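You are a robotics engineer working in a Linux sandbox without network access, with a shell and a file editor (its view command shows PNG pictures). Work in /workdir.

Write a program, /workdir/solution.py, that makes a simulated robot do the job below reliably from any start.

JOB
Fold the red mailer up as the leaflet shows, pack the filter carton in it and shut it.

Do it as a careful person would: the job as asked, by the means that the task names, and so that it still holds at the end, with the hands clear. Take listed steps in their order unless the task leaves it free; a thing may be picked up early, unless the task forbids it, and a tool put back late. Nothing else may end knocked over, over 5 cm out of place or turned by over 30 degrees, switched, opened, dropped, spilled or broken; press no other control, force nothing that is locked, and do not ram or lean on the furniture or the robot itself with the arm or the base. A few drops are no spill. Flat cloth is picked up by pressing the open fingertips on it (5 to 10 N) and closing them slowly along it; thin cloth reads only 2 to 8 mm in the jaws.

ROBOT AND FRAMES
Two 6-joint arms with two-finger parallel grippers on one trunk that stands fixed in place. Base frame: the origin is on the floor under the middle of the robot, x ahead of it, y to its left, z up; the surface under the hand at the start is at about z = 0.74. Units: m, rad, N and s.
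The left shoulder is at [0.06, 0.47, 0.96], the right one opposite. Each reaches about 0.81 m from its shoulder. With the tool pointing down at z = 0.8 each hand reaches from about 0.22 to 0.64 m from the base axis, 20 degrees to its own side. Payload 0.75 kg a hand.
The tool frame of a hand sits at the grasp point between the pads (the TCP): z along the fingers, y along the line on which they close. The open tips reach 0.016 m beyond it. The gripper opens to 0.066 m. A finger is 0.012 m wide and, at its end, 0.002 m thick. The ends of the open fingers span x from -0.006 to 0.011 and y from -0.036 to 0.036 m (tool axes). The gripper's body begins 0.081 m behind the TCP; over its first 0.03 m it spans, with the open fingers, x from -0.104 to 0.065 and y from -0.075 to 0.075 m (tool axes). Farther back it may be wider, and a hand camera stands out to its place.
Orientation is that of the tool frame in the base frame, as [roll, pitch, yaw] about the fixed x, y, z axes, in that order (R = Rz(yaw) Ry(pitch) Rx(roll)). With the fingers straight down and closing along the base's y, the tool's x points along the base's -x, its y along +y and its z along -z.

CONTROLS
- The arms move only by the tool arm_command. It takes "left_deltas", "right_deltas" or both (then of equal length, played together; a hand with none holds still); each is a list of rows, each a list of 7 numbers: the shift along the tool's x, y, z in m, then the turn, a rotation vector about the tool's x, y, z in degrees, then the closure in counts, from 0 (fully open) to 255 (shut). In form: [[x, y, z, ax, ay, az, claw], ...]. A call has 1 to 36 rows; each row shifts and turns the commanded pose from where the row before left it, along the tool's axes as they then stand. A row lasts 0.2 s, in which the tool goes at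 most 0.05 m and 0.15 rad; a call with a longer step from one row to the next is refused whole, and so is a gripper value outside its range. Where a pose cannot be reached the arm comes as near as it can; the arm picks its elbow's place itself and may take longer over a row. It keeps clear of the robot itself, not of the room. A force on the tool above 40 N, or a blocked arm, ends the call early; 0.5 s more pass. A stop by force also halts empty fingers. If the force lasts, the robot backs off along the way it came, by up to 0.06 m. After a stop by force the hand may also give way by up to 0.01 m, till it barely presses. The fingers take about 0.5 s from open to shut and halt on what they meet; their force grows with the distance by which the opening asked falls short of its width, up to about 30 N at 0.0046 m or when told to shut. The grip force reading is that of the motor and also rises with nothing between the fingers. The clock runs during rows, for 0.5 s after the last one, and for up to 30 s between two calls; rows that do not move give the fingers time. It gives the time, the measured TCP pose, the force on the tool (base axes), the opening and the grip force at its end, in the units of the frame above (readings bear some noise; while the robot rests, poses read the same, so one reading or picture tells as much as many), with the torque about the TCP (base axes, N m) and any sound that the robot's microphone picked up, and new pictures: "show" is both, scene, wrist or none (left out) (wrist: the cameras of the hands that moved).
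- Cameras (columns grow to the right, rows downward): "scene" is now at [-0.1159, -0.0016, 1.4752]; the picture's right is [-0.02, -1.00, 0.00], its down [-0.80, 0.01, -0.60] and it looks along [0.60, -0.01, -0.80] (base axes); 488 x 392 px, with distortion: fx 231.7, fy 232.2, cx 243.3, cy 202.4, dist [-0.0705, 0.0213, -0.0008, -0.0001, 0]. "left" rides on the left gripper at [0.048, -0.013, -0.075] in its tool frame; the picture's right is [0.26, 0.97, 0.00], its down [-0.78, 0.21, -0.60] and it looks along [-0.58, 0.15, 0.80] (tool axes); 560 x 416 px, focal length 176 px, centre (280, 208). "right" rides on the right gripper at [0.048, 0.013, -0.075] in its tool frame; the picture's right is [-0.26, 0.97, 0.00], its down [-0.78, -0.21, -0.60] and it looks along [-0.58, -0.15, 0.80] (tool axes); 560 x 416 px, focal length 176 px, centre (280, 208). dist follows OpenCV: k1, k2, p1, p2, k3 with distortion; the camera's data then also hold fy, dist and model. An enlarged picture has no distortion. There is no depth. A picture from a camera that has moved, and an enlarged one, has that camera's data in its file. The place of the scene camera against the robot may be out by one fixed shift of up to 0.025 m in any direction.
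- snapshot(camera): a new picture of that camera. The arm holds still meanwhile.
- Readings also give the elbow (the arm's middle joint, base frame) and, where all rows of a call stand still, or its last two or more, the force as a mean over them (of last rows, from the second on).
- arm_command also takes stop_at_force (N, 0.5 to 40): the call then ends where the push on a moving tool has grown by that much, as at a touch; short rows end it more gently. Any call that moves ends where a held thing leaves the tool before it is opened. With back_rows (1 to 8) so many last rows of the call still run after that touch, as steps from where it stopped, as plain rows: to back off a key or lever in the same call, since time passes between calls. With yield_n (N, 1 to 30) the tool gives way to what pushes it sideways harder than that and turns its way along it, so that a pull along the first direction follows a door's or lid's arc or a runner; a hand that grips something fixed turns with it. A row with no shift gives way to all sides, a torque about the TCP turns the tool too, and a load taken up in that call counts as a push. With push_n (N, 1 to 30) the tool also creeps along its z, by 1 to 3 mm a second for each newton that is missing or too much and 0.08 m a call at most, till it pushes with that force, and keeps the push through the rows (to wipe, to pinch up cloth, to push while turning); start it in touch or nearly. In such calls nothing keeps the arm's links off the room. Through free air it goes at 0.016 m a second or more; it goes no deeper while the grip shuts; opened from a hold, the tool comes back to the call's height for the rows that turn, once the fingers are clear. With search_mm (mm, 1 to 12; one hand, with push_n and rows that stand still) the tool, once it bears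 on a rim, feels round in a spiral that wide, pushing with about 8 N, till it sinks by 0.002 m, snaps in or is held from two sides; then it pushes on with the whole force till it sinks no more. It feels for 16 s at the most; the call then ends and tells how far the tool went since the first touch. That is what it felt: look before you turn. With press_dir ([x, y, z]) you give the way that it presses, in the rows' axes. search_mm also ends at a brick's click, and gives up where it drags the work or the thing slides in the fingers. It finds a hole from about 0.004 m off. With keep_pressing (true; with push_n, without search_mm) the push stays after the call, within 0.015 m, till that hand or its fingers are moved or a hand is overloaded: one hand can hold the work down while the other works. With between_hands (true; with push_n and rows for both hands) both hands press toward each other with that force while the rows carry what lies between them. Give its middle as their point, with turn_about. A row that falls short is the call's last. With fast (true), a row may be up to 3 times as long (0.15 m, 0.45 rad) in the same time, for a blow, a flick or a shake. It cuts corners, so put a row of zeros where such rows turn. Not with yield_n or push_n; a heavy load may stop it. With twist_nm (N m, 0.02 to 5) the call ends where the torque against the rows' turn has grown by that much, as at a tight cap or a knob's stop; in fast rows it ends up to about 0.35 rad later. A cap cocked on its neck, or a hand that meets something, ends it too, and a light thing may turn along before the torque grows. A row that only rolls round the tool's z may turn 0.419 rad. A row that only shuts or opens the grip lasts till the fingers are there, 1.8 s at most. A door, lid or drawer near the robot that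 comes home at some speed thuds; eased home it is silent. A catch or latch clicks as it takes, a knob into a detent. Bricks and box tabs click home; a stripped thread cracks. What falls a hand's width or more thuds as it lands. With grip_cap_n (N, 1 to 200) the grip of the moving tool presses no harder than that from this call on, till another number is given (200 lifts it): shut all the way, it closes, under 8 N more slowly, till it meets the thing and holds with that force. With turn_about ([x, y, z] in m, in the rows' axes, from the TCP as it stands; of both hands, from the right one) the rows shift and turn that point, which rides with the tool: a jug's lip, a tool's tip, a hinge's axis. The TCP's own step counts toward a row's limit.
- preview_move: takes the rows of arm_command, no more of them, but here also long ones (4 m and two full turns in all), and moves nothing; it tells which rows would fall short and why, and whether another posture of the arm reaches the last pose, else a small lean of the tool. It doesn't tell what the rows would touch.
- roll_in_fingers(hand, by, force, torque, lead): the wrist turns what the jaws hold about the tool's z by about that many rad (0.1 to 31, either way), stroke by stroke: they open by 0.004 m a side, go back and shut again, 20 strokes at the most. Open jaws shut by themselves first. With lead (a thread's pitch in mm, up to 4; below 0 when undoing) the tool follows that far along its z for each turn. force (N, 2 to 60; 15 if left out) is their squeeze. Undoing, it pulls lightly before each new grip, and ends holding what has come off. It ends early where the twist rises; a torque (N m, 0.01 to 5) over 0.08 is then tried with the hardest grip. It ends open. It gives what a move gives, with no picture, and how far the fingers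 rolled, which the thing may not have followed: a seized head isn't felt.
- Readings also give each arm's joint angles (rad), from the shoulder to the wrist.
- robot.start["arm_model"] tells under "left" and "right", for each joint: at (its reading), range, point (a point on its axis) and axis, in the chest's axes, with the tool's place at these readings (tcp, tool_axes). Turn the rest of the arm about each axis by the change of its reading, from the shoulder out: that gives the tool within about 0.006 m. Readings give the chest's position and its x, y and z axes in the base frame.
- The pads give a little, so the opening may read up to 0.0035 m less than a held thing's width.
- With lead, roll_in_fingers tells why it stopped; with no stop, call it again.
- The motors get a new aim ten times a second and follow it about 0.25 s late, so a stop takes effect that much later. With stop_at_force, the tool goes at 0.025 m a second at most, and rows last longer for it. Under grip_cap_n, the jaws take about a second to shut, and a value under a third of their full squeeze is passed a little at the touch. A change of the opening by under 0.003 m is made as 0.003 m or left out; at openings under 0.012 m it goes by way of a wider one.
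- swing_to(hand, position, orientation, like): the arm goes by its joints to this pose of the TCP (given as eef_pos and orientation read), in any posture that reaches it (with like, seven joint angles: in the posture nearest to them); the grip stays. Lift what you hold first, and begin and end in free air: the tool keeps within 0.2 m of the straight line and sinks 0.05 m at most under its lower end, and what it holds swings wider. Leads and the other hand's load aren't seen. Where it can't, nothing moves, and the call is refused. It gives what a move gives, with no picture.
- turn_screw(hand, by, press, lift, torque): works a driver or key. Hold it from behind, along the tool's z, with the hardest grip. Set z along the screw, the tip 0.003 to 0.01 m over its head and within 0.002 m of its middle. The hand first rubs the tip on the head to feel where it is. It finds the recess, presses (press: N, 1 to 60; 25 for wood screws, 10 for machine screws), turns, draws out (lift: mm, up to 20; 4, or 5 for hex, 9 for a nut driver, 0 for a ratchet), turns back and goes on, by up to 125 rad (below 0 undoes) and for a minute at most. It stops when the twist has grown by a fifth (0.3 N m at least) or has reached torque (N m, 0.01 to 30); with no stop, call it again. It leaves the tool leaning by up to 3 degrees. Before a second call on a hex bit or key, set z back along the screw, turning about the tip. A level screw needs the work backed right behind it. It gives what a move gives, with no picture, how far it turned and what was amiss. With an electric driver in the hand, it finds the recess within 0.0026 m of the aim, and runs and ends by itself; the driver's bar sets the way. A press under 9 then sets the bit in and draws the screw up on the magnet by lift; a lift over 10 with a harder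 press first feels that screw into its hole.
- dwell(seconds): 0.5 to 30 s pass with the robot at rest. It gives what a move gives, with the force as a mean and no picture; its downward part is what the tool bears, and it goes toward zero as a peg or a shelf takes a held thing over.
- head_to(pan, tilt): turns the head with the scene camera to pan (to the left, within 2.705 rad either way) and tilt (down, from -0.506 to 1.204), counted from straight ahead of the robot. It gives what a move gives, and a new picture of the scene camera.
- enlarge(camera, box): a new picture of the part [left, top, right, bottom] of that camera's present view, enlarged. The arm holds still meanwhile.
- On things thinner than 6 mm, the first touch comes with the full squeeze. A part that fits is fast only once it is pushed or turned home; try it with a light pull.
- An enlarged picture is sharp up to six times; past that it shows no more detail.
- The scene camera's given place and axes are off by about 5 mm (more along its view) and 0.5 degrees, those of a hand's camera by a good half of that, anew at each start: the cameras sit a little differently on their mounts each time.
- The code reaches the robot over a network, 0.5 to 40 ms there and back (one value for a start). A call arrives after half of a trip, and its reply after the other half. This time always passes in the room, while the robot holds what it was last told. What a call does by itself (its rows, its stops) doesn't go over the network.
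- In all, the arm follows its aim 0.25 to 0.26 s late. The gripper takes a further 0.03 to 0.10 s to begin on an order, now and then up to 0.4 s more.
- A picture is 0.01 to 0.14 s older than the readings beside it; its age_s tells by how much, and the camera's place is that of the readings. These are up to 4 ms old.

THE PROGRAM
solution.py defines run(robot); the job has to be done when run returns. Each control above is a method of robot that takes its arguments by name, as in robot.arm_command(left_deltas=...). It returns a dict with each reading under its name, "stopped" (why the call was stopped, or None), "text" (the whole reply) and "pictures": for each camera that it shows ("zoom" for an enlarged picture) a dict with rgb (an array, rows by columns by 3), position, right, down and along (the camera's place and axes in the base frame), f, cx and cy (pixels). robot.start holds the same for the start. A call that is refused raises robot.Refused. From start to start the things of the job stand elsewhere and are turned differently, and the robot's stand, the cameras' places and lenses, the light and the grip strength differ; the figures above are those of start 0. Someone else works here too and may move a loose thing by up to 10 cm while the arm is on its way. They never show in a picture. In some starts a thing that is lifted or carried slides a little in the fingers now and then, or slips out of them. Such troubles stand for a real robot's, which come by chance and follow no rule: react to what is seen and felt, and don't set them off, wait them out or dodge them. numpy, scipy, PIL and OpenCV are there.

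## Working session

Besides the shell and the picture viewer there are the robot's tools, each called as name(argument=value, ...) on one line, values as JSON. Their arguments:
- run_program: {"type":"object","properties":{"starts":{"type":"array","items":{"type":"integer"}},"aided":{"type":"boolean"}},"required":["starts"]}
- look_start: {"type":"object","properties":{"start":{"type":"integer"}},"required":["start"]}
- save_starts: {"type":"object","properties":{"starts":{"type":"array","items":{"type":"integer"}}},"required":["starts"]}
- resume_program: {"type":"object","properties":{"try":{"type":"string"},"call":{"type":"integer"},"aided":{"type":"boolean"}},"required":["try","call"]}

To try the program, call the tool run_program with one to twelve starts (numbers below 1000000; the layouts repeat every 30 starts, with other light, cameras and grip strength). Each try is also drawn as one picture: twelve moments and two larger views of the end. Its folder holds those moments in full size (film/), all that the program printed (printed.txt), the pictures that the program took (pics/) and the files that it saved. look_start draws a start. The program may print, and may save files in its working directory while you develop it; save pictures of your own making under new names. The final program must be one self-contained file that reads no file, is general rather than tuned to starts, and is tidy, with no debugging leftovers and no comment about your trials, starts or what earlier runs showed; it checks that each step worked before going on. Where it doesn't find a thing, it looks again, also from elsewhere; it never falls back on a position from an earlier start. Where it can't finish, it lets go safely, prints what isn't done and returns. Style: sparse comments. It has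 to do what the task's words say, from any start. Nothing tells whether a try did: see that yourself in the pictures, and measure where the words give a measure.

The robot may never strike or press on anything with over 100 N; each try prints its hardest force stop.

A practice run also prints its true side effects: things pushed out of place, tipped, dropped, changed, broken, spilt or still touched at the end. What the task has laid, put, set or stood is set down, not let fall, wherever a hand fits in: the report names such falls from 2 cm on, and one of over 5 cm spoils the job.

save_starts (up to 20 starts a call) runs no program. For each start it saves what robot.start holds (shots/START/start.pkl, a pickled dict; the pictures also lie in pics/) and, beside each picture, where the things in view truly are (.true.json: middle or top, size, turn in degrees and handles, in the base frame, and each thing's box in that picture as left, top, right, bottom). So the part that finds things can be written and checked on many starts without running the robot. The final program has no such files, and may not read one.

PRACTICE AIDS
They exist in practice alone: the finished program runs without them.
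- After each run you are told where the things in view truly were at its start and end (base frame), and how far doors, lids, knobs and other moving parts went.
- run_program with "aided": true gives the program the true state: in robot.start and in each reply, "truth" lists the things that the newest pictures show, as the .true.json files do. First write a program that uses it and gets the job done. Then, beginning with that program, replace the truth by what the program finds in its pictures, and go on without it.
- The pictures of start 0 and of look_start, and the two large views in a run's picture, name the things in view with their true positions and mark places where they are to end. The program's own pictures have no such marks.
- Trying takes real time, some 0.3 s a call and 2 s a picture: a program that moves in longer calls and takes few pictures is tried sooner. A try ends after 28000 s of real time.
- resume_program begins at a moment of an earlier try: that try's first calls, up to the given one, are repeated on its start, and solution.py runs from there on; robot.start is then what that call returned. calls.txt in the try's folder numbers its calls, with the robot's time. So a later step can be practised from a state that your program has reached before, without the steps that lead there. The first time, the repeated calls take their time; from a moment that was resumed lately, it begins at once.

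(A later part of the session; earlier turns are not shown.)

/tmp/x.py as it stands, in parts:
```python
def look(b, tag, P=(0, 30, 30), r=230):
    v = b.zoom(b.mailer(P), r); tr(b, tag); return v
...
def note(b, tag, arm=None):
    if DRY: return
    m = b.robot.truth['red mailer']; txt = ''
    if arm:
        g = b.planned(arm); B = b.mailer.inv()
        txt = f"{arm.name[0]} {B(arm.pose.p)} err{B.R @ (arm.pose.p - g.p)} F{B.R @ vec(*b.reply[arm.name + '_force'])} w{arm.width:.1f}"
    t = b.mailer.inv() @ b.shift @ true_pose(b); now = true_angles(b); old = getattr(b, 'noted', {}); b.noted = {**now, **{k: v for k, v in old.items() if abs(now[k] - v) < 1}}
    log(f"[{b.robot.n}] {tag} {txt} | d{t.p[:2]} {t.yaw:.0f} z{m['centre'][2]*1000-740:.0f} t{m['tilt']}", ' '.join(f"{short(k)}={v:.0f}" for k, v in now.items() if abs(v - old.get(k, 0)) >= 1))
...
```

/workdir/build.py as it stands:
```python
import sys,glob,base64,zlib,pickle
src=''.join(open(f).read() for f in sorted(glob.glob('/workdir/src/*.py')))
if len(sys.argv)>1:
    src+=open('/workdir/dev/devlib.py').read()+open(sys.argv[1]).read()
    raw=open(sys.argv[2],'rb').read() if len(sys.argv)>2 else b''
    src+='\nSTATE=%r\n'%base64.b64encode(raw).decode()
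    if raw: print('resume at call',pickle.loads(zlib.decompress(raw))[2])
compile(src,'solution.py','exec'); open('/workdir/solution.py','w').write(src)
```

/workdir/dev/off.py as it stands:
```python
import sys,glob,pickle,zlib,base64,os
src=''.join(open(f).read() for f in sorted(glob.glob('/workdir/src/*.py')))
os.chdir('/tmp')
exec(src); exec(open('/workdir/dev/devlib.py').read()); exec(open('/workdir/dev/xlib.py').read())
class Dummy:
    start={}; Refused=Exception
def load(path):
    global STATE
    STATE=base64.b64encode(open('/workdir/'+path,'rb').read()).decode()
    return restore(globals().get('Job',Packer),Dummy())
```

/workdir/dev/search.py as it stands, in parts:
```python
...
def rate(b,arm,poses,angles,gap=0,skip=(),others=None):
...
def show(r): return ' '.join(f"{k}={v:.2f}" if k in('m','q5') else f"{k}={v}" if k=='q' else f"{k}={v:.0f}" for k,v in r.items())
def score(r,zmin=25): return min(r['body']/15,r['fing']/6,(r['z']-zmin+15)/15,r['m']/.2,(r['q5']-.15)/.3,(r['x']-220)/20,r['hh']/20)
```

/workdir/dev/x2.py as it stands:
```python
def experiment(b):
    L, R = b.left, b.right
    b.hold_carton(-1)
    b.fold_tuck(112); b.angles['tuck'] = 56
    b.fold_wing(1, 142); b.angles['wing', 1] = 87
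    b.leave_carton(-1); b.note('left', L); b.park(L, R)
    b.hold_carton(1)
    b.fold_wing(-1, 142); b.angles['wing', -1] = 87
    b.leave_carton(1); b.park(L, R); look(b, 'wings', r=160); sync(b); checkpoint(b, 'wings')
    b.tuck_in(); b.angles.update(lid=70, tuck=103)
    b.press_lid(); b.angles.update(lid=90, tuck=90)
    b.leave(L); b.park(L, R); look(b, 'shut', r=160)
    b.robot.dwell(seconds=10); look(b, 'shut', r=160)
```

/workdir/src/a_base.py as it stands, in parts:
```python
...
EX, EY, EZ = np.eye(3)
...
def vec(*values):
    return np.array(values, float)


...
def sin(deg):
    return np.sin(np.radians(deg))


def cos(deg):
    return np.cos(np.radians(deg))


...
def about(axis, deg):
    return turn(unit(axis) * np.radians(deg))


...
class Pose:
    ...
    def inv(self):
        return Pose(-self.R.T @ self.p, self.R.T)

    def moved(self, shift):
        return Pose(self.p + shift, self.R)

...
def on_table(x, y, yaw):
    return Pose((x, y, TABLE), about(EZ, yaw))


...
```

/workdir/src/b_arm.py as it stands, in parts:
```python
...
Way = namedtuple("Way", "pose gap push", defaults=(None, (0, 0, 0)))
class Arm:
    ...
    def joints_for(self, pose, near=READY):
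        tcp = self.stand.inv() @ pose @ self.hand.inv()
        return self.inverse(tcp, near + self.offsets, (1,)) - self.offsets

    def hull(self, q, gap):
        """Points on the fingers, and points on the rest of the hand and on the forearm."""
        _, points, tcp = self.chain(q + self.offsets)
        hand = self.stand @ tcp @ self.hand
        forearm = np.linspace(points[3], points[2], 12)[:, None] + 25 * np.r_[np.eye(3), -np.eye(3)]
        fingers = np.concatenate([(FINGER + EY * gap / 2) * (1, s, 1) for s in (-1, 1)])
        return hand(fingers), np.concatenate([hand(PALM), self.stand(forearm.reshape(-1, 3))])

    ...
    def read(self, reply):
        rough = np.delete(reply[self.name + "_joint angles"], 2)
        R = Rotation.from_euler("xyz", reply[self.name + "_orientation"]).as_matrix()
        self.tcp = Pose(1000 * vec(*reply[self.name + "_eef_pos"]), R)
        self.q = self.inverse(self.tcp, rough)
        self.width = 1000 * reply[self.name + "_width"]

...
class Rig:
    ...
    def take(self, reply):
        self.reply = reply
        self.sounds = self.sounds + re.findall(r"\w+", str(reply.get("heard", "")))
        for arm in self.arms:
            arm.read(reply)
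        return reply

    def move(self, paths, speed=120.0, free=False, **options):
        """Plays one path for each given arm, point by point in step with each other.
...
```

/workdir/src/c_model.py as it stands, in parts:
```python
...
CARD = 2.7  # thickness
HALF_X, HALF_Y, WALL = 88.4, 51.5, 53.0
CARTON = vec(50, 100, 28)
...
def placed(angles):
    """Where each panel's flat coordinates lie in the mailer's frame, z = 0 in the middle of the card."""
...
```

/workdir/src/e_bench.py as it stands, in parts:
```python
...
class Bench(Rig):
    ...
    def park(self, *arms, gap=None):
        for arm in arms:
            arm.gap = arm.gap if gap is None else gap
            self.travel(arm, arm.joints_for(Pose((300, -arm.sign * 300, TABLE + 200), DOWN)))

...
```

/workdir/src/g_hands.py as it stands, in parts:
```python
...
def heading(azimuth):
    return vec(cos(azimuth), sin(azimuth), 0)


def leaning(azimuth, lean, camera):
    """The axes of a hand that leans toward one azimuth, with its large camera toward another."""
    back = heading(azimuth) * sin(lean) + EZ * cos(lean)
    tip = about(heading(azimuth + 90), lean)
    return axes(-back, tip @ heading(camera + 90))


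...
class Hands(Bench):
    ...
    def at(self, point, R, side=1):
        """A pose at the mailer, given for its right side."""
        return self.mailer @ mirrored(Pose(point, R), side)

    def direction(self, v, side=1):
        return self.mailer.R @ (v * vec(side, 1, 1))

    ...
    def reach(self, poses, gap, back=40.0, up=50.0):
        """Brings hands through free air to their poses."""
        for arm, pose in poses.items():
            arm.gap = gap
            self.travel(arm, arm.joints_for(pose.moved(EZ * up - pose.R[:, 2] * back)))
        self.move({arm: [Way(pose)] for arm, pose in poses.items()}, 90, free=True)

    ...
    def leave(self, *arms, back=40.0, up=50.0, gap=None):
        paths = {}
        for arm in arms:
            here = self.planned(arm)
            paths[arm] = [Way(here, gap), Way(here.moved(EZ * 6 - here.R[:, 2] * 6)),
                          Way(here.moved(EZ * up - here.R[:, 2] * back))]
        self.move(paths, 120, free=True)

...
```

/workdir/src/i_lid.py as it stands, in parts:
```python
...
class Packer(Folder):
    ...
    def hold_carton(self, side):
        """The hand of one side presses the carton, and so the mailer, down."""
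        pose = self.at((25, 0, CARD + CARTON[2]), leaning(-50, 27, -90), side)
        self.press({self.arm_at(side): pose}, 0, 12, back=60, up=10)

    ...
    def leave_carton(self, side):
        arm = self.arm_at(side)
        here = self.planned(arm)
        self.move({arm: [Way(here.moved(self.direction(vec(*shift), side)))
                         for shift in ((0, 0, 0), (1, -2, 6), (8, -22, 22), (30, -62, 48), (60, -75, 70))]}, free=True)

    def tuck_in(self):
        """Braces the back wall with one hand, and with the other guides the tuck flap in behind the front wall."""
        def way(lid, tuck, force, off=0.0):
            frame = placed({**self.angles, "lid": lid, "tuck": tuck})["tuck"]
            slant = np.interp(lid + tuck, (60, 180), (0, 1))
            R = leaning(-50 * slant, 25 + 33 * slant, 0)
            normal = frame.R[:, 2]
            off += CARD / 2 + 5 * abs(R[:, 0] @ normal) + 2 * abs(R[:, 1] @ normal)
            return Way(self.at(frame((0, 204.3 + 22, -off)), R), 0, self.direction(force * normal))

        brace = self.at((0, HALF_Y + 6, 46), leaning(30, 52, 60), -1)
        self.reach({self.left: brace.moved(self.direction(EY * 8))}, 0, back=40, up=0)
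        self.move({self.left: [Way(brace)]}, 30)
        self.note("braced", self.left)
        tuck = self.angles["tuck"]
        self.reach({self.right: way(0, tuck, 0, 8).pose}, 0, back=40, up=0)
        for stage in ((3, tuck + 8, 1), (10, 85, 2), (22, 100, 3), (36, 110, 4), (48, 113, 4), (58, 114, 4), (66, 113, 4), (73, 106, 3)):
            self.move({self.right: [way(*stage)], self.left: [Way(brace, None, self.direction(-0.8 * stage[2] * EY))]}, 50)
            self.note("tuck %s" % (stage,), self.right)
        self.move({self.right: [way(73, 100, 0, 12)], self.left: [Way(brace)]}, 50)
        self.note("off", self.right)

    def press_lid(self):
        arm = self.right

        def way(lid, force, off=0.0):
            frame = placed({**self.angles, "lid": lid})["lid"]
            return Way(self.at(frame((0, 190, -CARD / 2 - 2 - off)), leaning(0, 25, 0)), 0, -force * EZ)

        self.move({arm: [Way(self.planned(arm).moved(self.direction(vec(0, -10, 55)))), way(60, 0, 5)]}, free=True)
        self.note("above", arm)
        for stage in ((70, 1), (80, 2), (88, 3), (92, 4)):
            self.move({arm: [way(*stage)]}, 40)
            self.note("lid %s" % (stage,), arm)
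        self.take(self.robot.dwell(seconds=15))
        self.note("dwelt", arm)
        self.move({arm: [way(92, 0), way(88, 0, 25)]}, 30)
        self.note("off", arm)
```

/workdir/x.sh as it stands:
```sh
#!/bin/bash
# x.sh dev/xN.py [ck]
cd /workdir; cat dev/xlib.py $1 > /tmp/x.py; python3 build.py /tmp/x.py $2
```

```bash
cd /workdir; cat > /tmp/s1.py <<'EOF'
exec(open('/workdir/dev/search.py').read())
b=load('runs/050_start19/ck_packed.pkl'); b.mailer=on_table(400,10,-90); L,R=b.left,b.right
A={**b.angles,'tuck':75,('wing',1):88,('wing',-1):88,'lid':45}
import itertools
print('brace'); out=[]
for z,az,lean,cam in itertools.product((46,),(0,15,30),(20,30,40),(-120,-90,-60,-30,0,30,60,90,120)):
    ps=[b.at((0,y,z),leaning(az,lean,cam),-1) for y in (58,72)]
    r=rate(b,L,ps,A,skip=('back',)); out.append((min(r['body']/15,(r['fing']+2)/6,r['m']/.2,r['z']/25),(z,az,lean,cam),show(r)))
for o in sorted(out,reverse=True)[:5]: print(o)
print('pusher'); out=[]
st=((0,56),(15,75),(30,78),(45,78),(48,95),(54,112),(60,114),(66,113),(73,106))
for l0,az,l1,cam in itertools.product((25,),(-110,-90,-70),(28,35,45),(-90,-45,0,45,90,135,180,-135)):
    ps=[];an=[]
    for lid,t in st:
        An={**A,'lid':lid,'tuck':t}; fr=placed(An)['tuck']; p=np.interp(lid+t,(120,170),(0,1)); v=(1-p)*np.interp(lid+t,(60,120),(l0,10))*EX+p*l1*heading(az)
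        Q=leaning(np.degrees(np.arctan2(v[1],v[0])),np.linalg.norm(v),cam); n=fr.R[:,2]
        ps.append(b.at(fr((0,226,-(CARD/2+5*abs(Q[:,0]@n)+2*abs(Q[:,1]@n)))),Q)); an.append(An)
    r=rate(b,R,ps,an,skip=('tuck','lid')); 
    corner=min(np.min(np.linalg.norm(b.mailer.inv()(R.hull(R.joints_for(P),0)[0])[:,1:]-placed(a)['lid']((0,204.3,0))[1:],axis=1)) for P,a in zip(ps,an))
    out.append((round(min(score(r),r['fing']/5,corner/6),2),(l0,az,l1,cam),show(r),round(corner)))
for o in sorted(out,reverse=True)[:8]: print(o)
EOF
python3 /tmp/s1.py
```

```text
brace
(np.float64(0.567017132057791), (46, 30, 40, 0), 'body=24 fing=1 z=53 x=454 m=0.17 q5=1.15 hh=99 q=[0.7 1.2 1.9]')
(np.float64(0.4641703727709086), (46, 30, 40, 90), 'body=19 fing=1 z=69 x=453 m=0.14 q5=1.18 hh=99 q=[0.7 1.2 0.3]')
(np.float64(0.4546364157914979), (46, 30, 40, 60), 'body=32 fing=1 z=53 x=452 m=0.15 q5=1.17 hh=99 q=[0.7 1.2 0.9]')
(np.float64(0.4311464298100738), (46, 30, 20, 120), 'body=18 fing=1 z=111 x=451 m=0.14 q5=1.22 hh=99 q=[0.3 1.3 0.1]')
(np.float64(0.42610055031688104), (46, 30, 40, 30), 'body=27 fing=1 z=51 x=453 m=0.16 q5=1.16 hh=99 q=[0.7 1.2 1.4]')
pusher
(np.float64(1.67), (25, -90, 45, 180), 'body=46 fing=10 z=79 x=999 m=0.40 q5=1.00 hh=99 q=[-1.   1.   0.2]', 10)
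(np.float64(1.61), (25, -90, 35, -90), 'body=99 fing=10 z=81 x=999 m=0.42 q5=0.99 hh=99 q=[-0.8  1.  -1.5]', 10)
(np.float64(1.6), (25, -70, 45, 90), 'body=52 fing=10 z=74 x=999 m=0.44 q5=0.64 hh=99 q=[-1.2  0.6  2.1]', 10)
(np.float64(1.59), (25, -90, 45, 90), 'body=52 fing=10 z=77 x=999 m=0.41 q5=0.98 hh=99 q=[-1.   1.   1.8]', 11)
(np.float64(1.53), (25, -70, 35, -90), 'body=99 fing=10 z=81 x=999 m=0.46 q5=0.68 hh=99 q=[-0.8  0.7 -1.4]', 9)
(np.float64(1.53), (25, -90, 45, -135), 'body=52 fing=9 z=68 x=999 m=0.40 q5=1.00 hh=99 q=[-1.   1.  -0.5]', 9)
(np.float64(1.47), (25, -70, 45, 180), 'body=46 fing=9 z=77 x=999 m=0.43 q5=0.65 hh=99 q=[-1.2  0.7  0.5]', 10)
(np.float64(1.44), (25, -70, 45, -135), 'body=50 fing=10 z=76 x=999 m=0.45 q5=0.66 hh=99 q=[-1.2  0.7 -0.3]', 9)
```

```bash
cd /workdir; python3 - <<'EOF'
s=open('src/i_lid.py').read()
s=s.replace("self.at((25, 0, CARD + CARTON[2]), leaning(-50, 27, -90), side)","self.at((10, -3, CARD + CARTON[2]), leaning(-85, 28, -90), side)")
s=s.replace("((0, 0, 0), (1, -2, 6), (8, -22, 22), (30, -62, 48), (60, -75, 70))","((0, 0, 0), (0, -3, 6), (3, -32, 55), (40, -50, 80))")
i=s.index('    def tuck_in('); j=s.index('    def press_lid(')
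s=s[:i]+'''    def tuck_in(self):
        """Lowers the lid by its tuck flap and guides that in behind the front wall, the other hand bracing the back."""
        def way(lid, tuck, force, off=0.0):
            frame = placed({**self.angles, "lid": lid, "tuck": tuck})["tuck"]
            aside, ahead = np.interp(lid + tuck, (60, 120, 170), (25, 12, 4)), np.interp(lid + tuck, (115, 170), (0, 38))
            R, normal = leaning(-np.degrees(np.arctan2(ahead, aside)), np.hypot(ahead, aside), 90), frame.R[:, 2]
            off += CARD / 2 + 5 * abs(R[:, 0] @ normal) + 2 * abs(R[:, 1] @ normal)
            return Way(self.at(frame((0, 204.3 + 22, -off)), R), 0, self.direction(force * normal))

        tuck = self.angles["tuck"]
        self.reach({self.right: way(0, tuck, 0, 8).pose}, 0, back=25, up=0)
        for stage in ((3, tuck + 8, 1), (15, 80, 3), (30, 80, 2), (45, 78, 2)):
            self.move({self.right: [way(*stage)]}, 50)
            self.note("tuck %s" % (stage,), self.right)
        brace = self.at((0, HALF_Y + 7, 46), leaning(22, 38, 0), -1)
        self.reach({self.left: brace.moved(self.direction(EY * 15))}, 0, back=40, up=0)
        self.move({self.left: [Way(brace)]}, 30)
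        self.note("braced", self.left)
        for stage in ((48, 95, 3), (53, 110, 4), (60, 114, 4), (66, 113, 4), (73, 106, 3)):
            self.move({self.right: [way(*stage)], self.left: [Way(brace, None, self.direction(-0.8 * stage[2] * EY))]}, 50)
            self.note("tuck %s" % (stage,), self.right)
        self.move({self.right: [way(73, 100, 0, 12)], self.left: [Way(brace)]}, 50)
        self.note("off", self.right)

'''+s[j:]
s=s.replace("-CARD / 2 - 2 - off)), leaning(0, 25, 0))","-CARD / 2 - 2 - off)), leaning(0, 12, 90))")
open('src/i_lid.py','w').write(s)
EOF
python3 dev/dry.py dev/x2.py runs/050_start19/ck_packed.pkl q | cut -c1-230; ./x.sh dev/x2.py runs/050_start19/ck_packed.pkl
```

```text
experiment/press_lid   n=2 hh=12 | r m=0.40 dq=0.02 z=148 x=999 body=59lid fing=-1lid q=[0.1 1.1 0.8]
experiment/press_lid   n=2 hh=6 | r m=0.38 dq=0.02 z=136 x=999 body=49lid fing=-1lid q=[0.1 1.1 0.8]
experiment/press_lid   n=1 hh=5 | r m=0.38 dq=0.01 z=130 x=367 body=43lid fing=-1tuck q=[0.1 1.  0.8]
experiment/press_lid   n=7 hh=5 | r m=0.38 dq=0.01 z=130 x=367 body=43lid fing=-1lid q=[0.1 1.1 0.8]
experiment/leave       n=6 hh=10 | l m=0.28 dq=0.04 z=56 x=458 body=40Louter fing=0back q=[0.7 1.1 1.9]
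resume at call 267
```

```bash
cd /workdir; sed -i 's/    b.press_lid(); b.angles/    b.leave(L); b.park(L); b.note("waited"); checkpoint(b, "in"); b.press_lid(); b.angles/; s/    b.leave(L); b.park(L, R); look/    b.park(L, R); look/' dev/x2.py; python3 dev/dry.py dev/x2.py runs/050_start19/ck_packed.pkl q | cut -c1-230; ./x.sh dev/x2.py runs/050_start19/ck_packed.pkl
```

```text
resume at call 267
```

resume_program(try="050_start19", call=267, aided=true)

```text
start 19: the program ran to its end; ended at 824 s after 64 calls; force stops 0; side effects: none; picture: runs/051_start19/film.png
truly, at the start (base frame, m): red mailer middle [0.371, -0.014, 0.741], turned -3.0 degrees; filter carton middle [0.377, -0.326, 0.754], turned 134.0 degrees; red mailer inside top [0.372, -0.01, 0.743], turned -3.0 degrees; red mailer back wall middle [0.375, 0.065, 0.741], turned to -0.0 degrees (shut 90.0, open 0.0); red mailer lid middle [0.379, 0.141, 0.741], turned to -0.0 degrees (shut 90.0, open 0.0); red mailer left back ear middle [0.268, 0.068, 0.741], turned to 0.0 degrees (shut 90.0, open 0.0); red mailer left lid wing middle [0.283, 0.146, 0.741], turned to 0.0 degrees (shut 90.0, open 0.0); red mailer left outer wall middle [0.257, -0.008, 0.741], turned to -0.0 degrees (shut 90.0, open 0.0); red mailer right back ear middle [0.482, 0.058, 0.741], turned to 0.0 degrees (shut 90.0, open 0.0); red mailer right lid wing middle [0.475, 0.137, 0.741], turned to 0.0 degrees (shut 90.0, open 0.0); red mailer tuck flap middle [0.383, 0.213, 0.741], turned to -0.0 degrees (shut 90.0, open 0.0); red mailer left wall top middle [0.227, -0.006, 0.741], turned to -0.0 degrees (shut 90.0, open 0.0); red mailer right outer wall middle [0.486, -0.019, 0.741], turned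 to -0.0 degrees (shut 90.0, open 0.0); red mailer front wall middle [0.368, -0.091, 0.741], turned to 0.0 degrees (shut 90.0, open 0.0); red mailer left inner wall middle [0.198, -0.005, 0.741], turned to -0.0 degrees (shut 90.0, open 0.0); red mailer left front ear middle [0.26, -0.085, 0.741], turned to -0.0 degrees (shut 90.0, open 0.0)
truly, at the end (base frame, m): red mailer middle [0.435, 0.015, 0.741], turned -86.0 degrees; filter carton middle [0.442, 0.018, 0.757], turned -175.0 degrees; red mailer inside top [0.439, 0.015, 0.743], turned -86.0 degrees; hair towel middle [0.376, 0.426, 0.763], its own corners [[0.356, 0.417, 0.745], [0.482, 0.329, 0.748], [0.467, 0.51, 0.745], [0.265, 0.562, 0.745]], 33% lying open; red mailer left lid wing middle [0.444, 0.094, 0.835], turned to 88.1 degrees (shut 90.0, open 0.0); red mailer left wall top middle [0.429, 0.1, 0.795], turned to 82.4 degrees (shut 90.0, open 0.0); red mailer right lid wing middle [0.456, -0.061, 0.835], turned to 89.5 degrees (shut 90.0, open 0.0); red mailer left outer wall middle [0.428, 0.103, 0.768], turned to 89.5 degrees (shut 90.0, open 0.0); red mailer right wall top middle [0.442, -0.07, 0.795], turned to 81.2 degrees (shut 90.0, open 0.0); red mailer left inner wall middle [0.429, 0.096, 0.77], turned to 96.7 degrees (shut 90.0, open 0.0); red mailer right outer wall middle [0.442, -0.073, 0.768], turned to 89.5 degrees (shut 90.0, open 0.0); red mailer right inner wall middle [0.441, -0.066, 0.77], turned to 97.9 degrees (shut 90.0, open 0.0); red mailer tuck flap middle [0.428, 0.015, 0.89], turned to 62.2 degrees (shut 90.0, open 0.0); red mailer right back ear middle [0.47, -0.068, 0.766], turned to 89.4 degrees (shut 90.0, open 0.0); red mailer lid middle [0.468, 0.018, 0.841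], turned to 20.1 degrees (shut 90.0, open 0.0); red mailer front wall middle [0.384, 0.011, 0.768], turned to 89.6 degrees (shut 90.0, open 0.0)
truly, parts that move: red mailer back wall turns from 90 (shut) to 0 (open) degrees: -0 at the start, -0 to 91.5 on the way, 90.7 at the end; red mailer lid turns from 90 (shut) to 0 (open) degrees: -0 at the start, -5.1 to 46.8 on the way, 20.1 at the end; red mailer left back ear turns from 90 (shut) to 0 (open) degrees: 0 at the start, 0 to 0 on the way, 0 at the end; red mailer left lid wing turns from 90 (shut) to 0 (open) degrees: 0 at the start, 0 to 147.8 on the way, 88.1 at the end; red mailer left outer wall turns from 90 (shut) to 0 (open) degrees: -0 at the start, -0 to 89.5 on the way, 89.5 at the end; red mailer right back ear turns from 90 (shut) to 0 (open) degrees: 0 at the start, 0 to 89.5 on the way, 89.4 at the end; red mailer right lid wing turns from 90 (shut) to 0 (open) degrees: 0 at the start, -0.2 to 150.2 on the way, 89.5 at the end; red mailer tuck flap turns from 90 (shut) to 0 (open) degrees: -0 at the start, -0 to 117.2 on the way, 62.2 at the end
```

```bash
cd /workdir; cat $(ls -d runs/* | tail -1)/log.txt | cut -c1-200
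```

```text
[273] tuck held r [ 53.   51.6 176.4] err[-1.  -0.4  0.8] F[ 3.9 -4.2  2.4] w1.7 | d[2. 1.] -0 z1 t0 
[274] tuck r [ 53.1  42.7 172.3] err[-0.9 -0.2  1.1] F[-0.1  2.3 -0.9] w2.0 | d[2. 1.] -0 z1 t0 lid=-1 tuck=39
[275] tuck r [ 53.   35.4 161.4] err[-1.  -0.2  1.3] F[ 2.2 -0.7  3.2] w2.0 | d[2. 1.] -0 z1 t0 tuck=75
[276] tuck r [ 53.2  35.1 147.8] err[-0.8 -0.9  1.1] F[ 3.6 -6.   4.2] w1.7 | d[2. 1.] -0 z1 t0 tuck=110
[277] tuck back r [ 53.2  38.6 166.2] err[-0.8  0.5  0.4] F[-0.  -1.   0.5] w1.7 | d[2. 1.] -0 z1 t0 tuck=60
[282] peak r [ 53.2  36.8 108.5] err[-0.8  0.7  0.5] F[ 2.8 -4.7  2.1] w0.0 | d[2. 1.] -0 z1 t0 lid=-5 tuck=56 Rwing=146
[283] dwelt r [ 51.8  38.5 109.7] err[-2.1  2.4  1.7] F[ 2.1 -2.5  1.1] w0.0 | d[2. 1.] -0 z1 t0 Rwing=150
[284] released r [ 92.4  18.6 105.9] err[-0.1  0.3 -2.1] F[ 2.4 -5.7  1.4] w0.0 | d[2. 1.] -0 z1 t0 lid=-1 Rwing=90
[286] left l [-50.  -54.3 106.8] err[ 0.  -1.3 -3.9] F[ 5.1  2.5 -1.5] w0.0 | d[-0.1 -3. ] -2 z1 t0 
[295] peak l [-53.3  37.  109.2] err[0.6 0.9 1.2] F[-3.6 -4.9  1.8] w0.0 | d[-1.1 -3. ] -2 z1 t0 lid=-5 Lwing=143
[296] dwelt l [-52.   38.5 108.3] err[2.  2.4 0.3] F[-1.5 -1.9  1.2] w0.0 | d[-1.1 -3. ] -2 z1 t0 Lwing=148
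[297] released l [-91.8  18.8 107.9] err[ 0.8  0.5 -0.1] F[-1.6 -3.7  2.4] w0.0 | d[-1.1 -3. ] -2 z1 t0 lid=-1 Lwing=88
[302] wings | box [396.  20. 741.] -91.0 0  front=90 back=89? lid=-1 tuck=56 Lfear=89? Lbear=89? Louter=90 Ltop=82 Linner=97 Lwing=88 Rfear=89? Rbear=89 Router=90 Rtop=81 Rinner=98 Rwing=90
== checkpoint wings at call 302, t=758.2
[305] tuck (3, 63.9, 1) r [  0.5  30.9 167.9] err[0.5 0.9 1.2] F[-7.1  7.7  1.9] w0.0 | d[-0. -0.] 0 z1 t0 lid=2 tuck=62
[306] tuck (15, 80, 3) r [  0.7   7.7 153.3] err[0.7 2.  1.5] F[-1.6  1.7  4.8] w0.0 | d[1. 0.] 0 z1 t0 back=91 lid=11 tuck=79
[307] tuck (30, 80, 2) r [  0.7 -14.1 143.2] err[0.7 4.2 5.7] F[-7.9  5.4  2.2] w0.0 | d[1. 0.] -1 z1 t0 lid=24 tuck=76
[308] tuck (45, 78, 2) r [  0.3 -35.7 123.2] err[0.3 2.2 5.6] F[-7.1  3.8  4.2] w0.0 | d[1. 0.] -1 z1 t0 lid=40
[311] braced l [-0.4 59.2 44.5] err[-0.4  0.7 -1.5] F[ 5.5  7.9 -2.5] w0.0 | d[1. 0.] -1 z1 t0 tuck=74
[312] tuck (48, 95, 3) r [ -0.2 -35.7 114.3] err[-0.2  2.1  6.8] F[-4.8 -0.3  3.8] w0.0 | d[1. 2.] -1 z1 t0 lid=43 tuck=89
[313] tuck (53, 110, 4) r [ -0.7 -35.7 102.2] err[-0.7  1.9  6.2] F[ 0.3 -4.2  6.5] w0.0 | d[-0.  2.] -1 z1 t0 lid=47 tuck=108
[314] tuck (60, 114, 4) r [  0.6 -34.4  88.7] err[0.6 6.5 4.5] F[-1.7 -0.7  3.7] w0.0 | d[2. 2.] 1 z2 t0 lid=38 tuck=117
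[315] tuck (66, 113, 4) r [  1.9 -36.   79.5] err[1.9 8.2 5. ] F[-1.6 -1.2  3.7] w0.0 | d[3.  2.1] 2 z2 t0 tuck=111
[316] tuck (73, 106, 3) r [  2.4 -42.   65.1] err[2.4 6.6 2. ] F[-1.9  0.7  1.3] w0.0 | d[3.  0.1] 2 z1 t0 lid=33 tuck=72
[317] off r [  1.  -60.8  65.9] err[1.  1.6 0.4] F[-6.   2.8 -2.4] w0.0 | d[ 3.  -0.9] 3 z1 t0 lid=32 tuck=62
[319] waited  | d[ 2.1 -3. ] 4 z1 t0 lid=24
== checkpoint in at call 319, t=785.9
[320] above r [  0.9 -15.5 105.8] err[0.9 1.3 0.4] F[ 7.  -5.1 -0.5] w0.0 | d[ 4.3 39.1] 5 z1 t0 lid=20
[321] lid (70, 1) r [  0.6 -26.6  86.7] err[ 0.6 -0.2 -1.2] F[-8.2  5.2 -0.5] w0.0 | d[ 4.3 39.1] 5 z1 t0 
[322] lid (80, 2) r [  1.1 -31.7  71.7] err[ 1.1 -0.7 -2. ] F[-2.   1.2  2.2] w0.0 | d[ 4.3 39.1] 5 z1 t0 
[323] lid (88, 3) r [  2.  -35.   59.2] err[ 2.  -2.1 -2.8] F[-1.6  0.6  1.4] w0.0 | d[ 4.3 39.1] 5 z1 t0 
[324] lid (92, 4) r [  4.3 -36.2  49.9] err[ 4.3 -3.  -6.1] F[ 4.  -2.6  0.8] w0.0 | d[ 4.3 39.1] 5 z1 t0 
[325] dwelt r [  4.4 -37.6  47.5] err[ 4.4 -4.4 -8.5] F[ 1.6 -1.1  0.5] w0.0 | d[ 4.3 39.1] 5 z1 t0 
[326] off r [  0.6 -34.5  85.6] err[ 0.6 -2.9 -1.4] F[ 0.9 -0.5 -3.7] w0.0 | d[ 4.3 39.1] 5 z1 t0 
[329] shut | box [435.  15. 741.] -86.0 0  front=90 back=91? lid=20 tuck=62 Lfear=89? Lbear=89? Louter=90 Ltop=82 Linner=97 Lwing=88 Rfear=89? Rbear=89 Router=90 Rtop=81 Rinner=98 Rwing=90
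[331] shut | box [435.  15. 741.] -86.0 0  front=90 back=91? lid=20 tuck=62 Lfear=89? Lbear=89? Louter=90 Ltop=82 Linner=97 Lwing=88 Rfear=89? Rbear=89 Router=90 Rtop=81 Rinner=98 Rwing=90
done: calls 331 real 216
```

```bash
cd /workdir
python3 - <<'EOF'
s=open('src/i_lid.py').read()
i=s.index('    def tuck_in(')
s=s[:i]+'''    def shut_lid(self):
        """Clamps the corner of lid and tuck flap between the fingertips, leads the flap in and presses the lid home."""
        arm = self.right

        def way(lid, tuck, ahead, aside, gap, force, off=0.0):
            R = about(EX, ahead) @ leaning(0, aside, 0)
            across = vec(0, cos(ahead), sin(ahead))
            frames = placed({**self.angles, "lid": lid, "tuck": tuck or 0})
            if tuck:
                middle = frames["tuck"]((0, 204.3 + 32.5, -CARD / 2)) + across * gap / 2
            else:
                middle = frames["lid"]((0, 204.3 - 31, -CARD / 2)) - across * gap / 2
            middle += vec(0, -sin(ahead), cos(ahead)) * (off + 5 * sin(aside))
            return Way(self.at(middle, R), gap, -force * EZ)

        tuck = self.angles["tuck"]
        self.reach({arm: way(0, tuck, 0, 28, 44, 0, 10).pose}, 44, back=20, up=0)
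        for stage in ((2, tuck + 6, 0, 26, 44, 1), (8, 80, 0, 22, 44, 3), (16, 100, 0, 18, 44, 4), (16, 100, 0, 18, 34, 4),
                      (24, 112, 0, 15, 34, 4), (35, 116, 5, 12, 34, 4), (50, 116, 18, 8, 34, 3), (62, 116, 28, 5, 34, 3),
                      (71, 114, 34, 5, 34, 3), (72, None, 15, 5, 38, 3), (74, None, 5, 5, 60, 3), (82, None, 2, 5, 60, 3),
                      (92, None, 0, 5, 60, 5)):
            self.move({arm: [way(*stage)]}, 40)
            self.note("lid %s" % (stage,), arm)
        self.take(self.robot.dwell(seconds=15))
        self.note("dwelt", arm)
        self.move({arm: [way(92, None, 0, 5, 60, 0), way(90, None, 0, 5, 60, 0, 25)]}, 30)
        self.note("off", arm)
        self.leave(arm)
'''
open('src/i_lid.py','w').write(s)
EOF
cat > dev/x3.py <<'EOF'
def experiment(b):
    L, R = b.left, b.right
    b.shut_lid(); b.angles.update(lid=90, tuck=90)
    b.park(L, R); look(b, 'shut', r=160)
    b.robot.dwell(seconds=10); look(b, 'shut', r=160)
EOF
python3 dev/dry.py dev/x3.py runs/051_start19/ck_wings.pkl | cut -c1-130; ./x.sh dev/x3.py runs/051_start19/ck_wings.pkl
```

```text
reach/travel           n=12 hh=229 | r m=0.51 dq=0.14 z=239 x=999 body=92tuck fing=20tuck q=[0.3 1.2 2.2]
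shut_lid/reach         n=2 hh=221 | r m=0.47 dq=0.02 z=221 x=999 body=72tuck fing=5tuck q=[0.3 1.2 2.2]
experiment/shut_lid    n=2 hh=217 | r m=0.46 dq=0.02 z=212 x=999 body=62tuck fing=-1tuck q=[0.3 1.1 2.3]
experiment/shut_lid    n=3 hh=207 | r m=0.46 dq=0.02 z=208 x=999 body=53tuck fing=-1tuck q=[0.2 1.2 2.3]
experiment/shut_lid    n=3 hh=202 | r m=0.43 dq=0.02 z=198 x=999 body=38tuck fing=-1tuck q=[0.2 1.2 2.4]
experiment/shut_lid    n=1 hh=200 | r m=0.45 dq=0.03 z=198 x=999 body=39tuck fing=-1tuck q=[0.2 1.2 2.4]
experiment/shut_lid    n=2 hh=197 | r m=0.42 dq=0.02 z=191 x=999 body=27tuck fing=-1tuck q=[0.1 1.2 2.4]
experiment/shut_lid    n=3 hh=190 | r m=0.43 dq=0.04 z=182 x=999 body=16tuck fing=-1tuck q=[0.  1.1 2.5]
experiment/shut_lid    n=4 hh=189 | r m=0.33 dq=0.08 z=159 x=999 body=17tuck fing=-1tuck q=[-0.3  1.   2.7]
experiment/shut_lid    n=3 hh=189 | r m=0.09!! dq=0.09 z=126 x=999 body=20tuck fing=19front q=[-0.6  0.9  3. ]
experiment/shut_lid    n=2 hh=194 | r m=-0.09!! dq=0.09 z=102 x=354 body=28tuck fing=6front q=[-0.8  0.9  3.1]
experiment/shut_lid    n=5 hh=193 | r m=0.00!! dq=0.11 z=111 x=356 body=1tuck fing=6front q=[-0.3  1.   2.7]
experiment/shut_lid    n=3 hh=192 | r m=0.37 dq=0.07 z=150 x=999 body=-1tuck fing=10tuck q=[-0.1  1.1  2.6]
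experiment/shut_lid    n=2 hh=194 | r m=0.37 dq=0.03 z=148 x=999 body=-1tuck fing=13tuck q=[-0.   1.2  2.6]
experiment/shut_lid    n=2 hh=198 | r m=0.34 dq=0.02 z=138 x=323 body=-1tuck fing=21tuck q=[0.  1.2 2.6]
experiment/shut_lid    n=6 hh=186 | r m=0.34 dq=0.01 z=138 x=323 body=-1tuck fing=4tuck q=[0.  1.2 2.6]
shut_lid/leave         n=6 hh=164 | r m=0.38 dq=0.06 z=165 x=999 body=0tuck fing=4tuck q=[0.  1.5 2.6]
park/travel            n=1 hh=164 | l m=0.97 dq=0.00 z=281 x=999 body=272Louter fing=248Louter q=[-0.   1.2  0.6]
park/travel            n=15 hh=183 | r m=0.51 dq=0.13 z=262 x=999 body=205tuck fing=123lid q=[-0.   1.2  0.6]
resume at call 302
```

```bash
cd /workdir; sed -i 's/R = about(EX, ahead) @ leaning(0, aside, 0)/R = about(EX, ahead) @ leaning(0, aside, 180)/' src/i_lid.py; python3 dev/dry.py dev/x3.py runs/051_start19/ck_wings.pkl q| cut -c1-130; ./x.sh dev/x3.py runs/051_start19/ck_wings.pkl
```

```text
resume at call 302
```

resume_program(try="051_start19", call=302, aided=true)

```text
start 19: the program ran to its end; ended at 815 s after 23 calls; force stops 0; side effects: none; picture: runs/052_start19/film.png
truly, at the start (base frame, m): red mailer middle [0.371, -0.014, 0.741], turned -3.0 degrees; filter carton middle [0.377, -0.326, 0.754], turned 134.0 degrees; red mailer inside top [0.372, -0.01, 0.743], turned -3.0 degrees; red mailer back wall middle [0.375, 0.065, 0.741], turned to -0.0 degrees (shut 90.0, open 0.0); red mailer lid middle [0.379, 0.141, 0.741], turned to -0.0 degrees (shut 90.0, open 0.0); red mailer left back ear middle [0.268, 0.068, 0.741], turned to 0.0 degrees (shut 90.0, open 0.0); red mailer left lid wing middle [0.283, 0.146, 0.741], turned to 0.0 degrees (shut 90.0, open 0.0); red mailer left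 outer wall middle [0.257, -0.008, 0.741], turned to -0.0 degrees (shut 90.0, open 0.0); red mailer right back ear middle [0.482, 0.058, 0.741], turned to 0.0 degrees (shut 90.0, open 0.0); red mailer right lid wing middle [0.475, 0.137, 0.741], turned to 0.0 degrees (shut 90.0, open 0.0); red mailer tuck flap middle [0.383, 0.213, 0.741], turned to -0.0 degrees (shut 90.0, open 0.0); red mailer left wall top middle [0.227, -0.006, 0.741], turned to -0.0 degrees (shut 90.0, open 0.0); red mailer right outer wall middle [0.486, -0.019, 0.741], turned to -0.0 degrees (shut 90.0, open 0.0); red mailer front wall middle [0.368, -0.091, 0.741], turned to 0.0 degrees (shut 90.0, open 0.0); red mailer left inner wall middle [0.198, -0.005, 0.741], turned to -0.0 degrees (shut 90.0, open 0.0); red mailer left front ear middle [0.26, -0.085, 0.741], turned to -0.0 degrees (shut 90.0, open 0.0)
truly, at the end (base frame, m): red mailer middle [0.402, 0.019, 0.741], turned -92.0 degrees; filter carton middle [0.41, 0.021, 0.757], turned 179.0 degrees; red mailer inside top [0.406, 0.019, 0.743], turned -92.0 degrees; hair towel middle [0.376, 0.426, 0.763], its own corners [[0.356, 0.417, 0.745], [0.482, 0.329, 0.748], [0.467, 0.51, 0.745], [0.265, 0.562, 0.745]], 33% lying open; red mailer left wall top middle [0.405, 0.104, 0.795], turned to 82.4 degrees (shut 90.0, open 0.0); red mailer right wall top middle [0.399, -0.066, 0.795], turned to 81.2 degrees (shut 90.0, open 0.0); red mailer left outer wall middle [0.405, 0.107, 0.768], turned to 89.5 degrees (shut 90.0, open 0.0); red mailer left inner wall middle [0.405, 0.1, 0.77], turned to 96.7 degrees (shut 90.0, open 0.0); red mailer left lid wing middle [0.405, 0.096, 0.773], turned to 88.8 degrees (shut 90.0, open 0.0);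 red mailer right outer wall middle [0.399, -0.07, 0.768], turned to 89.5 degrees (shut 90.0, open 0.0); red mailer right inner wall middle [0.4, -0.062, 0.77], turned to 97.9 degrees (shut 90.0, open 0.0); red mailer right lid wing middle [0.4, -0.058, 0.773], turned to 89.5 degrees (shut 90.0, open 0.0); red mailer right back ear middle [0.428, -0.067, 0.766], turned to 89.5 degrees (shut 90.0, open 0.0); red mailer front wall middle [0.35, 0.021, 0.768], turned to 89.3 degrees (shut 90.0, open 0.0); red mailer tuck flap middle [0.353, 0.02, 0.767], turned to 88.0 degrees (shut 90.0, open 0.0); red mailer lid middle [0.403, 0.019, 0.792], turned to 91.5 degrees (shut 90.0, open 0.0)
truly, parts that move: red mailer back wall turns from 90 (shut) to 0 (open) degrees: -0 at the start, -0 to 91.5 on the way, 91.2 at the end; red mailer lid turns from 90 (shut) to 0 (open) degrees: -0 at the start, -5.1 to 91.5 on the way, 91.5 at the end; red mailer left back ear turns from 90 (shut) to 0 (open) degrees: 0 at the start, 0 to 0 on the way, 0 at the end; red mailer left lid wing turns from 90 (shut) to 0 (open) degrees: 0 at the start, 0 to 147.8 on the way, 88.8 at the end; red mailer left outer wall turns from 90 (shut) to 0 (open) degrees: -0 at the start, -0 to 89.5 on the way, 89.5 at the end; red mailer right back ear turns from 90 (shut) to 0 (open) degrees: 0 at the start, 0 to 89.5 on the way, 89.5 at the end; red mailer right lid wing turns from 90 (shut) to 0 (open) degrees: 0 at the start, -0.2 to 150.2 on the way, 89.5 at the end; red mailer tuck flap turns from 90 (shut) to 0 (open) degrees: -0 at the start, -0 to 111.9 on the way, 88 at the end
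```

```bash
cd /workdir; cat $(ls -d runs/* | tail -1)/log.txt | cut -c1-200
```

```text
[305] lid (2, 61.9, 0, 26, 44, 1) r [ -0.5  45.1 174.3] err[-0.5  1.3  2. ] F[0.1 1.2 2.9] w43.7 | d[-0. -0.] 0 z1 t0 lid=0 tuck=64
[306] lid (8, 80, 0, 22, 44, 3) r [  0.4  27.7 155.6] err[ 0.4 -1.7 -2.5] F[ 0.1 -0.5  3.4] w43.4 | d[2. 0.] 0 z1 t0 back=90 lid=7 tuck=85
[307] lid (16, 100, 0, 18, 44, 4) r [  0.5  19.1 141.3] err[0.5 0.9 1.7] F[ 5.4 -4.   3.9] w43.7 | d[2. 0.] 0 z1 t0 lid=12 tuck=101
[308] lid (16, 100, 0, 18, 34, 4) r [  0.5  14.7 140.6] err[0.5 1.6 1. ] F[-8.5  7.4  2.3] w33.9 | d[2. 0.] 0 z1 t0 back=91 tuck=103
[309] lid (24, 112, 0, 15, 34, 4) r [  0.3   7.2 130.7] err[0.3 1.1 5.4] F[ 5.4 -4.3  5.5] w34.2 | d[2. 0.] 0 z1 t0 lid=18 tuck=109
[310] lid (35, 116, 5, 12, 34, 4) r [ -0.1  -2.4 121.2] err[-0.1  1.9  9.3] F[-6.1  4.8  7. ] w34.4 | d[2. 0.] 0 z1 t0 lid=27 tuck=112
[311] lid (50, 116, 18, 8, 34, 3) r [ -1.9 -17.3 101.5] err[-1.9 -0.5  7.1] F[-6.2  3.   4.9] w34.7 | d[-0.  1.] 0 z1 t0 lid=44
[312] lid (62, 116, 28, 5, 34, 3) r [ -0.5 -25.3  78.2] err[-0.5 -2.1 -0.2] F[-1.9 -0.   4.7] w34.4 | d[1.9 6. ] -1 z1 t0 lid=64 tuck=104
[313] lid (71, 114, 34, 5, 34, 3) r [ -0.5 -27.8  65.6] err[-0.5 -1.1  0. ] F[-2.7  0.   4.2] w34.4 | d[1.9 7. ] -1 z1 t0 lid=74 tuck=102
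[314] lid (72, None, 15, 5, 38, 3) r [  2.2 -30.6  70. ] err[ 2.2  0.2 -3.4] F[ 8.7 -3.8  0.2] w38.4 | d[1.9 7. ] -1 z1 t0 
[315] lid (74, None, 5, 5, 60, 3) r [  2.  -41.4  71.4] err[ 2.   1.7 -2. ] F[ 8.1 -4.2  1.3] w60.5 | d[1.9 6. ] -1 z1 t0 
[316] lid (82, None, 2, 5, 60, 3) r [  1.6 -43.4  65.5] err[ 1.6  2.  -0.2] F[ 9.  -4.2  2.9] w60.5 | d[1.9 6. ] -1 z1 t0 lid=80 tuck=98
[317] lid (92, None, 0, 5, 60, 5) r [  2.  -45.1  53.6] err[ 2.   1.4 -1.2] F[ 7.4 -4.9  3.1] w60.2 | d[1.9 5. ] -1 z1 t0 lid=91 tuck=88
[318] dwelt r [  1.4 -44.   53.6] err[ 1.4  2.4 -1.2] F[ 4.4 -2.6  6. ] w60.2 | d[0.9 6. ] -1 z1 t0 
[319] off r [  0.8 -44.3  81.2] err[ 0.8  2.1 -0.9] F[ 1.  -1.9 -3.3] w60.2 | d[0.9 6. ] -1 z1 t0 
[323] shut | box [402.  19. 741.] -92.0 0  front=89 back=91? lid=92 tuck=88 Lfear=89? Lbear=89? Louter=90 Ltop=82 Linner=97 Lwing=89 Rfear=89? Rbear=90 Router=90 Rtop=81 Rinner=98 Rwing=90
[325] shut | box [402.  19. 741.] -92.0 0  front=89 back=91? lid=92 tuck=88 Lfear=89? Lbear=89? Louter=90 Ltop=82 Linner=97 Lwing=89 Rfear=89? Rbear=90 Router=90 Rtop=81 Rinner=98 Rwing=90
done: calls 325 real 58
```

```bash
cd /workdir
cp -r src /workdir/src_v1; ls runs/052_start19/pics
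```

```text
361_zoom.json
361_zoom.png
383_zoom.json
383_zoom.png
385_zoom.json
385_zoom.png
```

View /workdir/runs/052_start19/film.png

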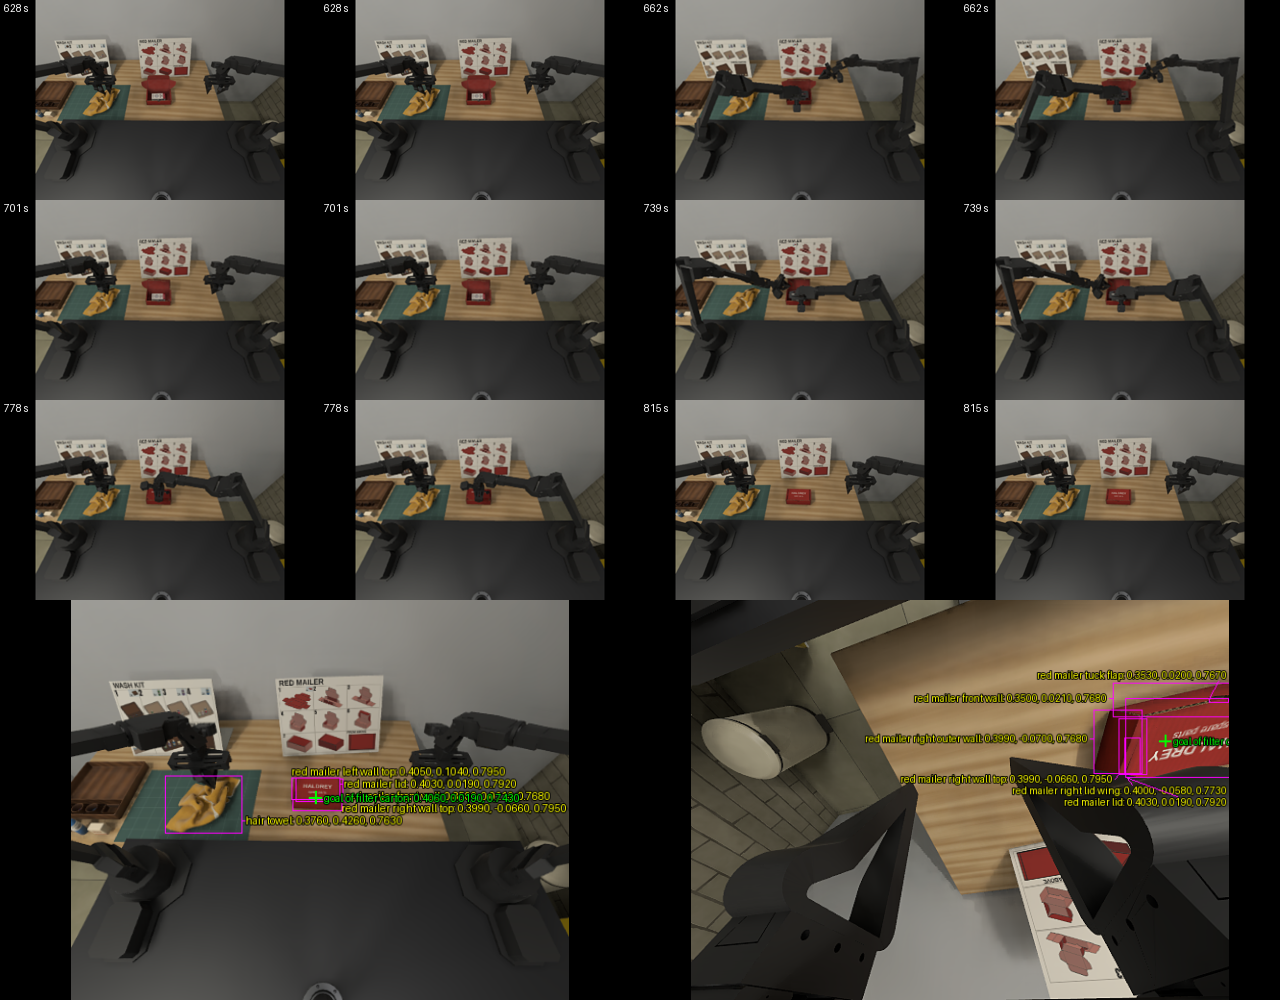

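```bash
cd /workdir; ls runs/031_start19/pics/*zoom.png runs/048_start19/pics/*zoom.png runs/049_start19/pics/*zoom.png runs/050_start19/pics/*zoom.png runs/051_start19/pics/*zoom.png| tr '\n' ' '; grep "| box" runs/031_start19/log.txt | cut -c1-170; cat runs/051_start19/pics/361_zoom.json | head -30 | tr -d ' \n'
```

```text
runs/031_start19/pics/098_zoom.png runs/031_start19/pics/105_zoom.png runs/031_start19/pics/119_zoom.png runs/031_start19/pics/134_zoom.png runs/031_start19/pics/145_zoom.png runs/031_start19/pics/152_zoom.png runs/031_start19/pics/173_zoom.png runs/031_start19/pics/179_zoom.png runs/031_start19/pics/201_zoom.png runs/031_start19/pics/259_zoom.png runs/031_start19/pics/286_zoom.png runs/048_start19/pics/241_zoom.png runs/048_start19/pics/270_zoom.png runs/049_start19/pics/242_zoom.png runs/049_start19/pics/273_zoom.png runs/049_start19/pics/305_zoom.png runs/050_start19/pics/307_zoom.png runs/050_start19/pics/320_zoom.png runs/050_start19/pics/345_zoom.png runs/051_start19/pics/321_zoom.png runs/051_start19/pics/360_zoom.png runs/051_start19/pics/388_zoom.png runs/051_start19/pics/390_zoom.png [81] stroke | box [370. -37. 742.] -4.0 0  
[92] pried | box [370. -33. 742.] -4.0 0  front=13
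[105] front done | box [371. -32. 742.] -3.0 0  front=85 Lfear=-4 Rfear=-4
[114] pried | box [372. -37. 742.] -3.0 0  front=84 tuck=14 Lfear=-4 Rfear=-4
[120] stroke | box [340. -27. 742.] -31.0 0  front=85 tuck=14? Lfear=-4 Rfear=-4
[137] back done | box [339. -30. 742.] -29.0 0  front=84 back=84? lid=2 tuck=15 Lfear=-4 Rfear=-5 Rtop=1
[143] stroke | box [401.  19. 741.] -89.0 0  front=85 back=82 lid=1 tuck=15 Lfear=-4 Rfear=-5 Rtop=1
[162] pried | box [406. -19. 741.] -87.0 0  front=84? back=77? tuck=15? Lfear=-4 Rfear=-5 Rinner=13
[213] ears | box [407. -19. 741.] -87.0 0  front=85? back=84? lid=2? tuck=15 Lfear=84 Lbear=83? Lwing=4 Rfear=87 Rbear=87 Rinner=12
[239] side | box [409. -13. 741.] -87.0 0  front=85? back=83? lid=1? tuck=15? Lfear=84 Lbear=83 Lwing=4 Rfear=87 Rbear=87 Router=48 Rtop=22 Rinner=72cat: runs/051_start19/pics/361_zoom.json: No such file or directory
```

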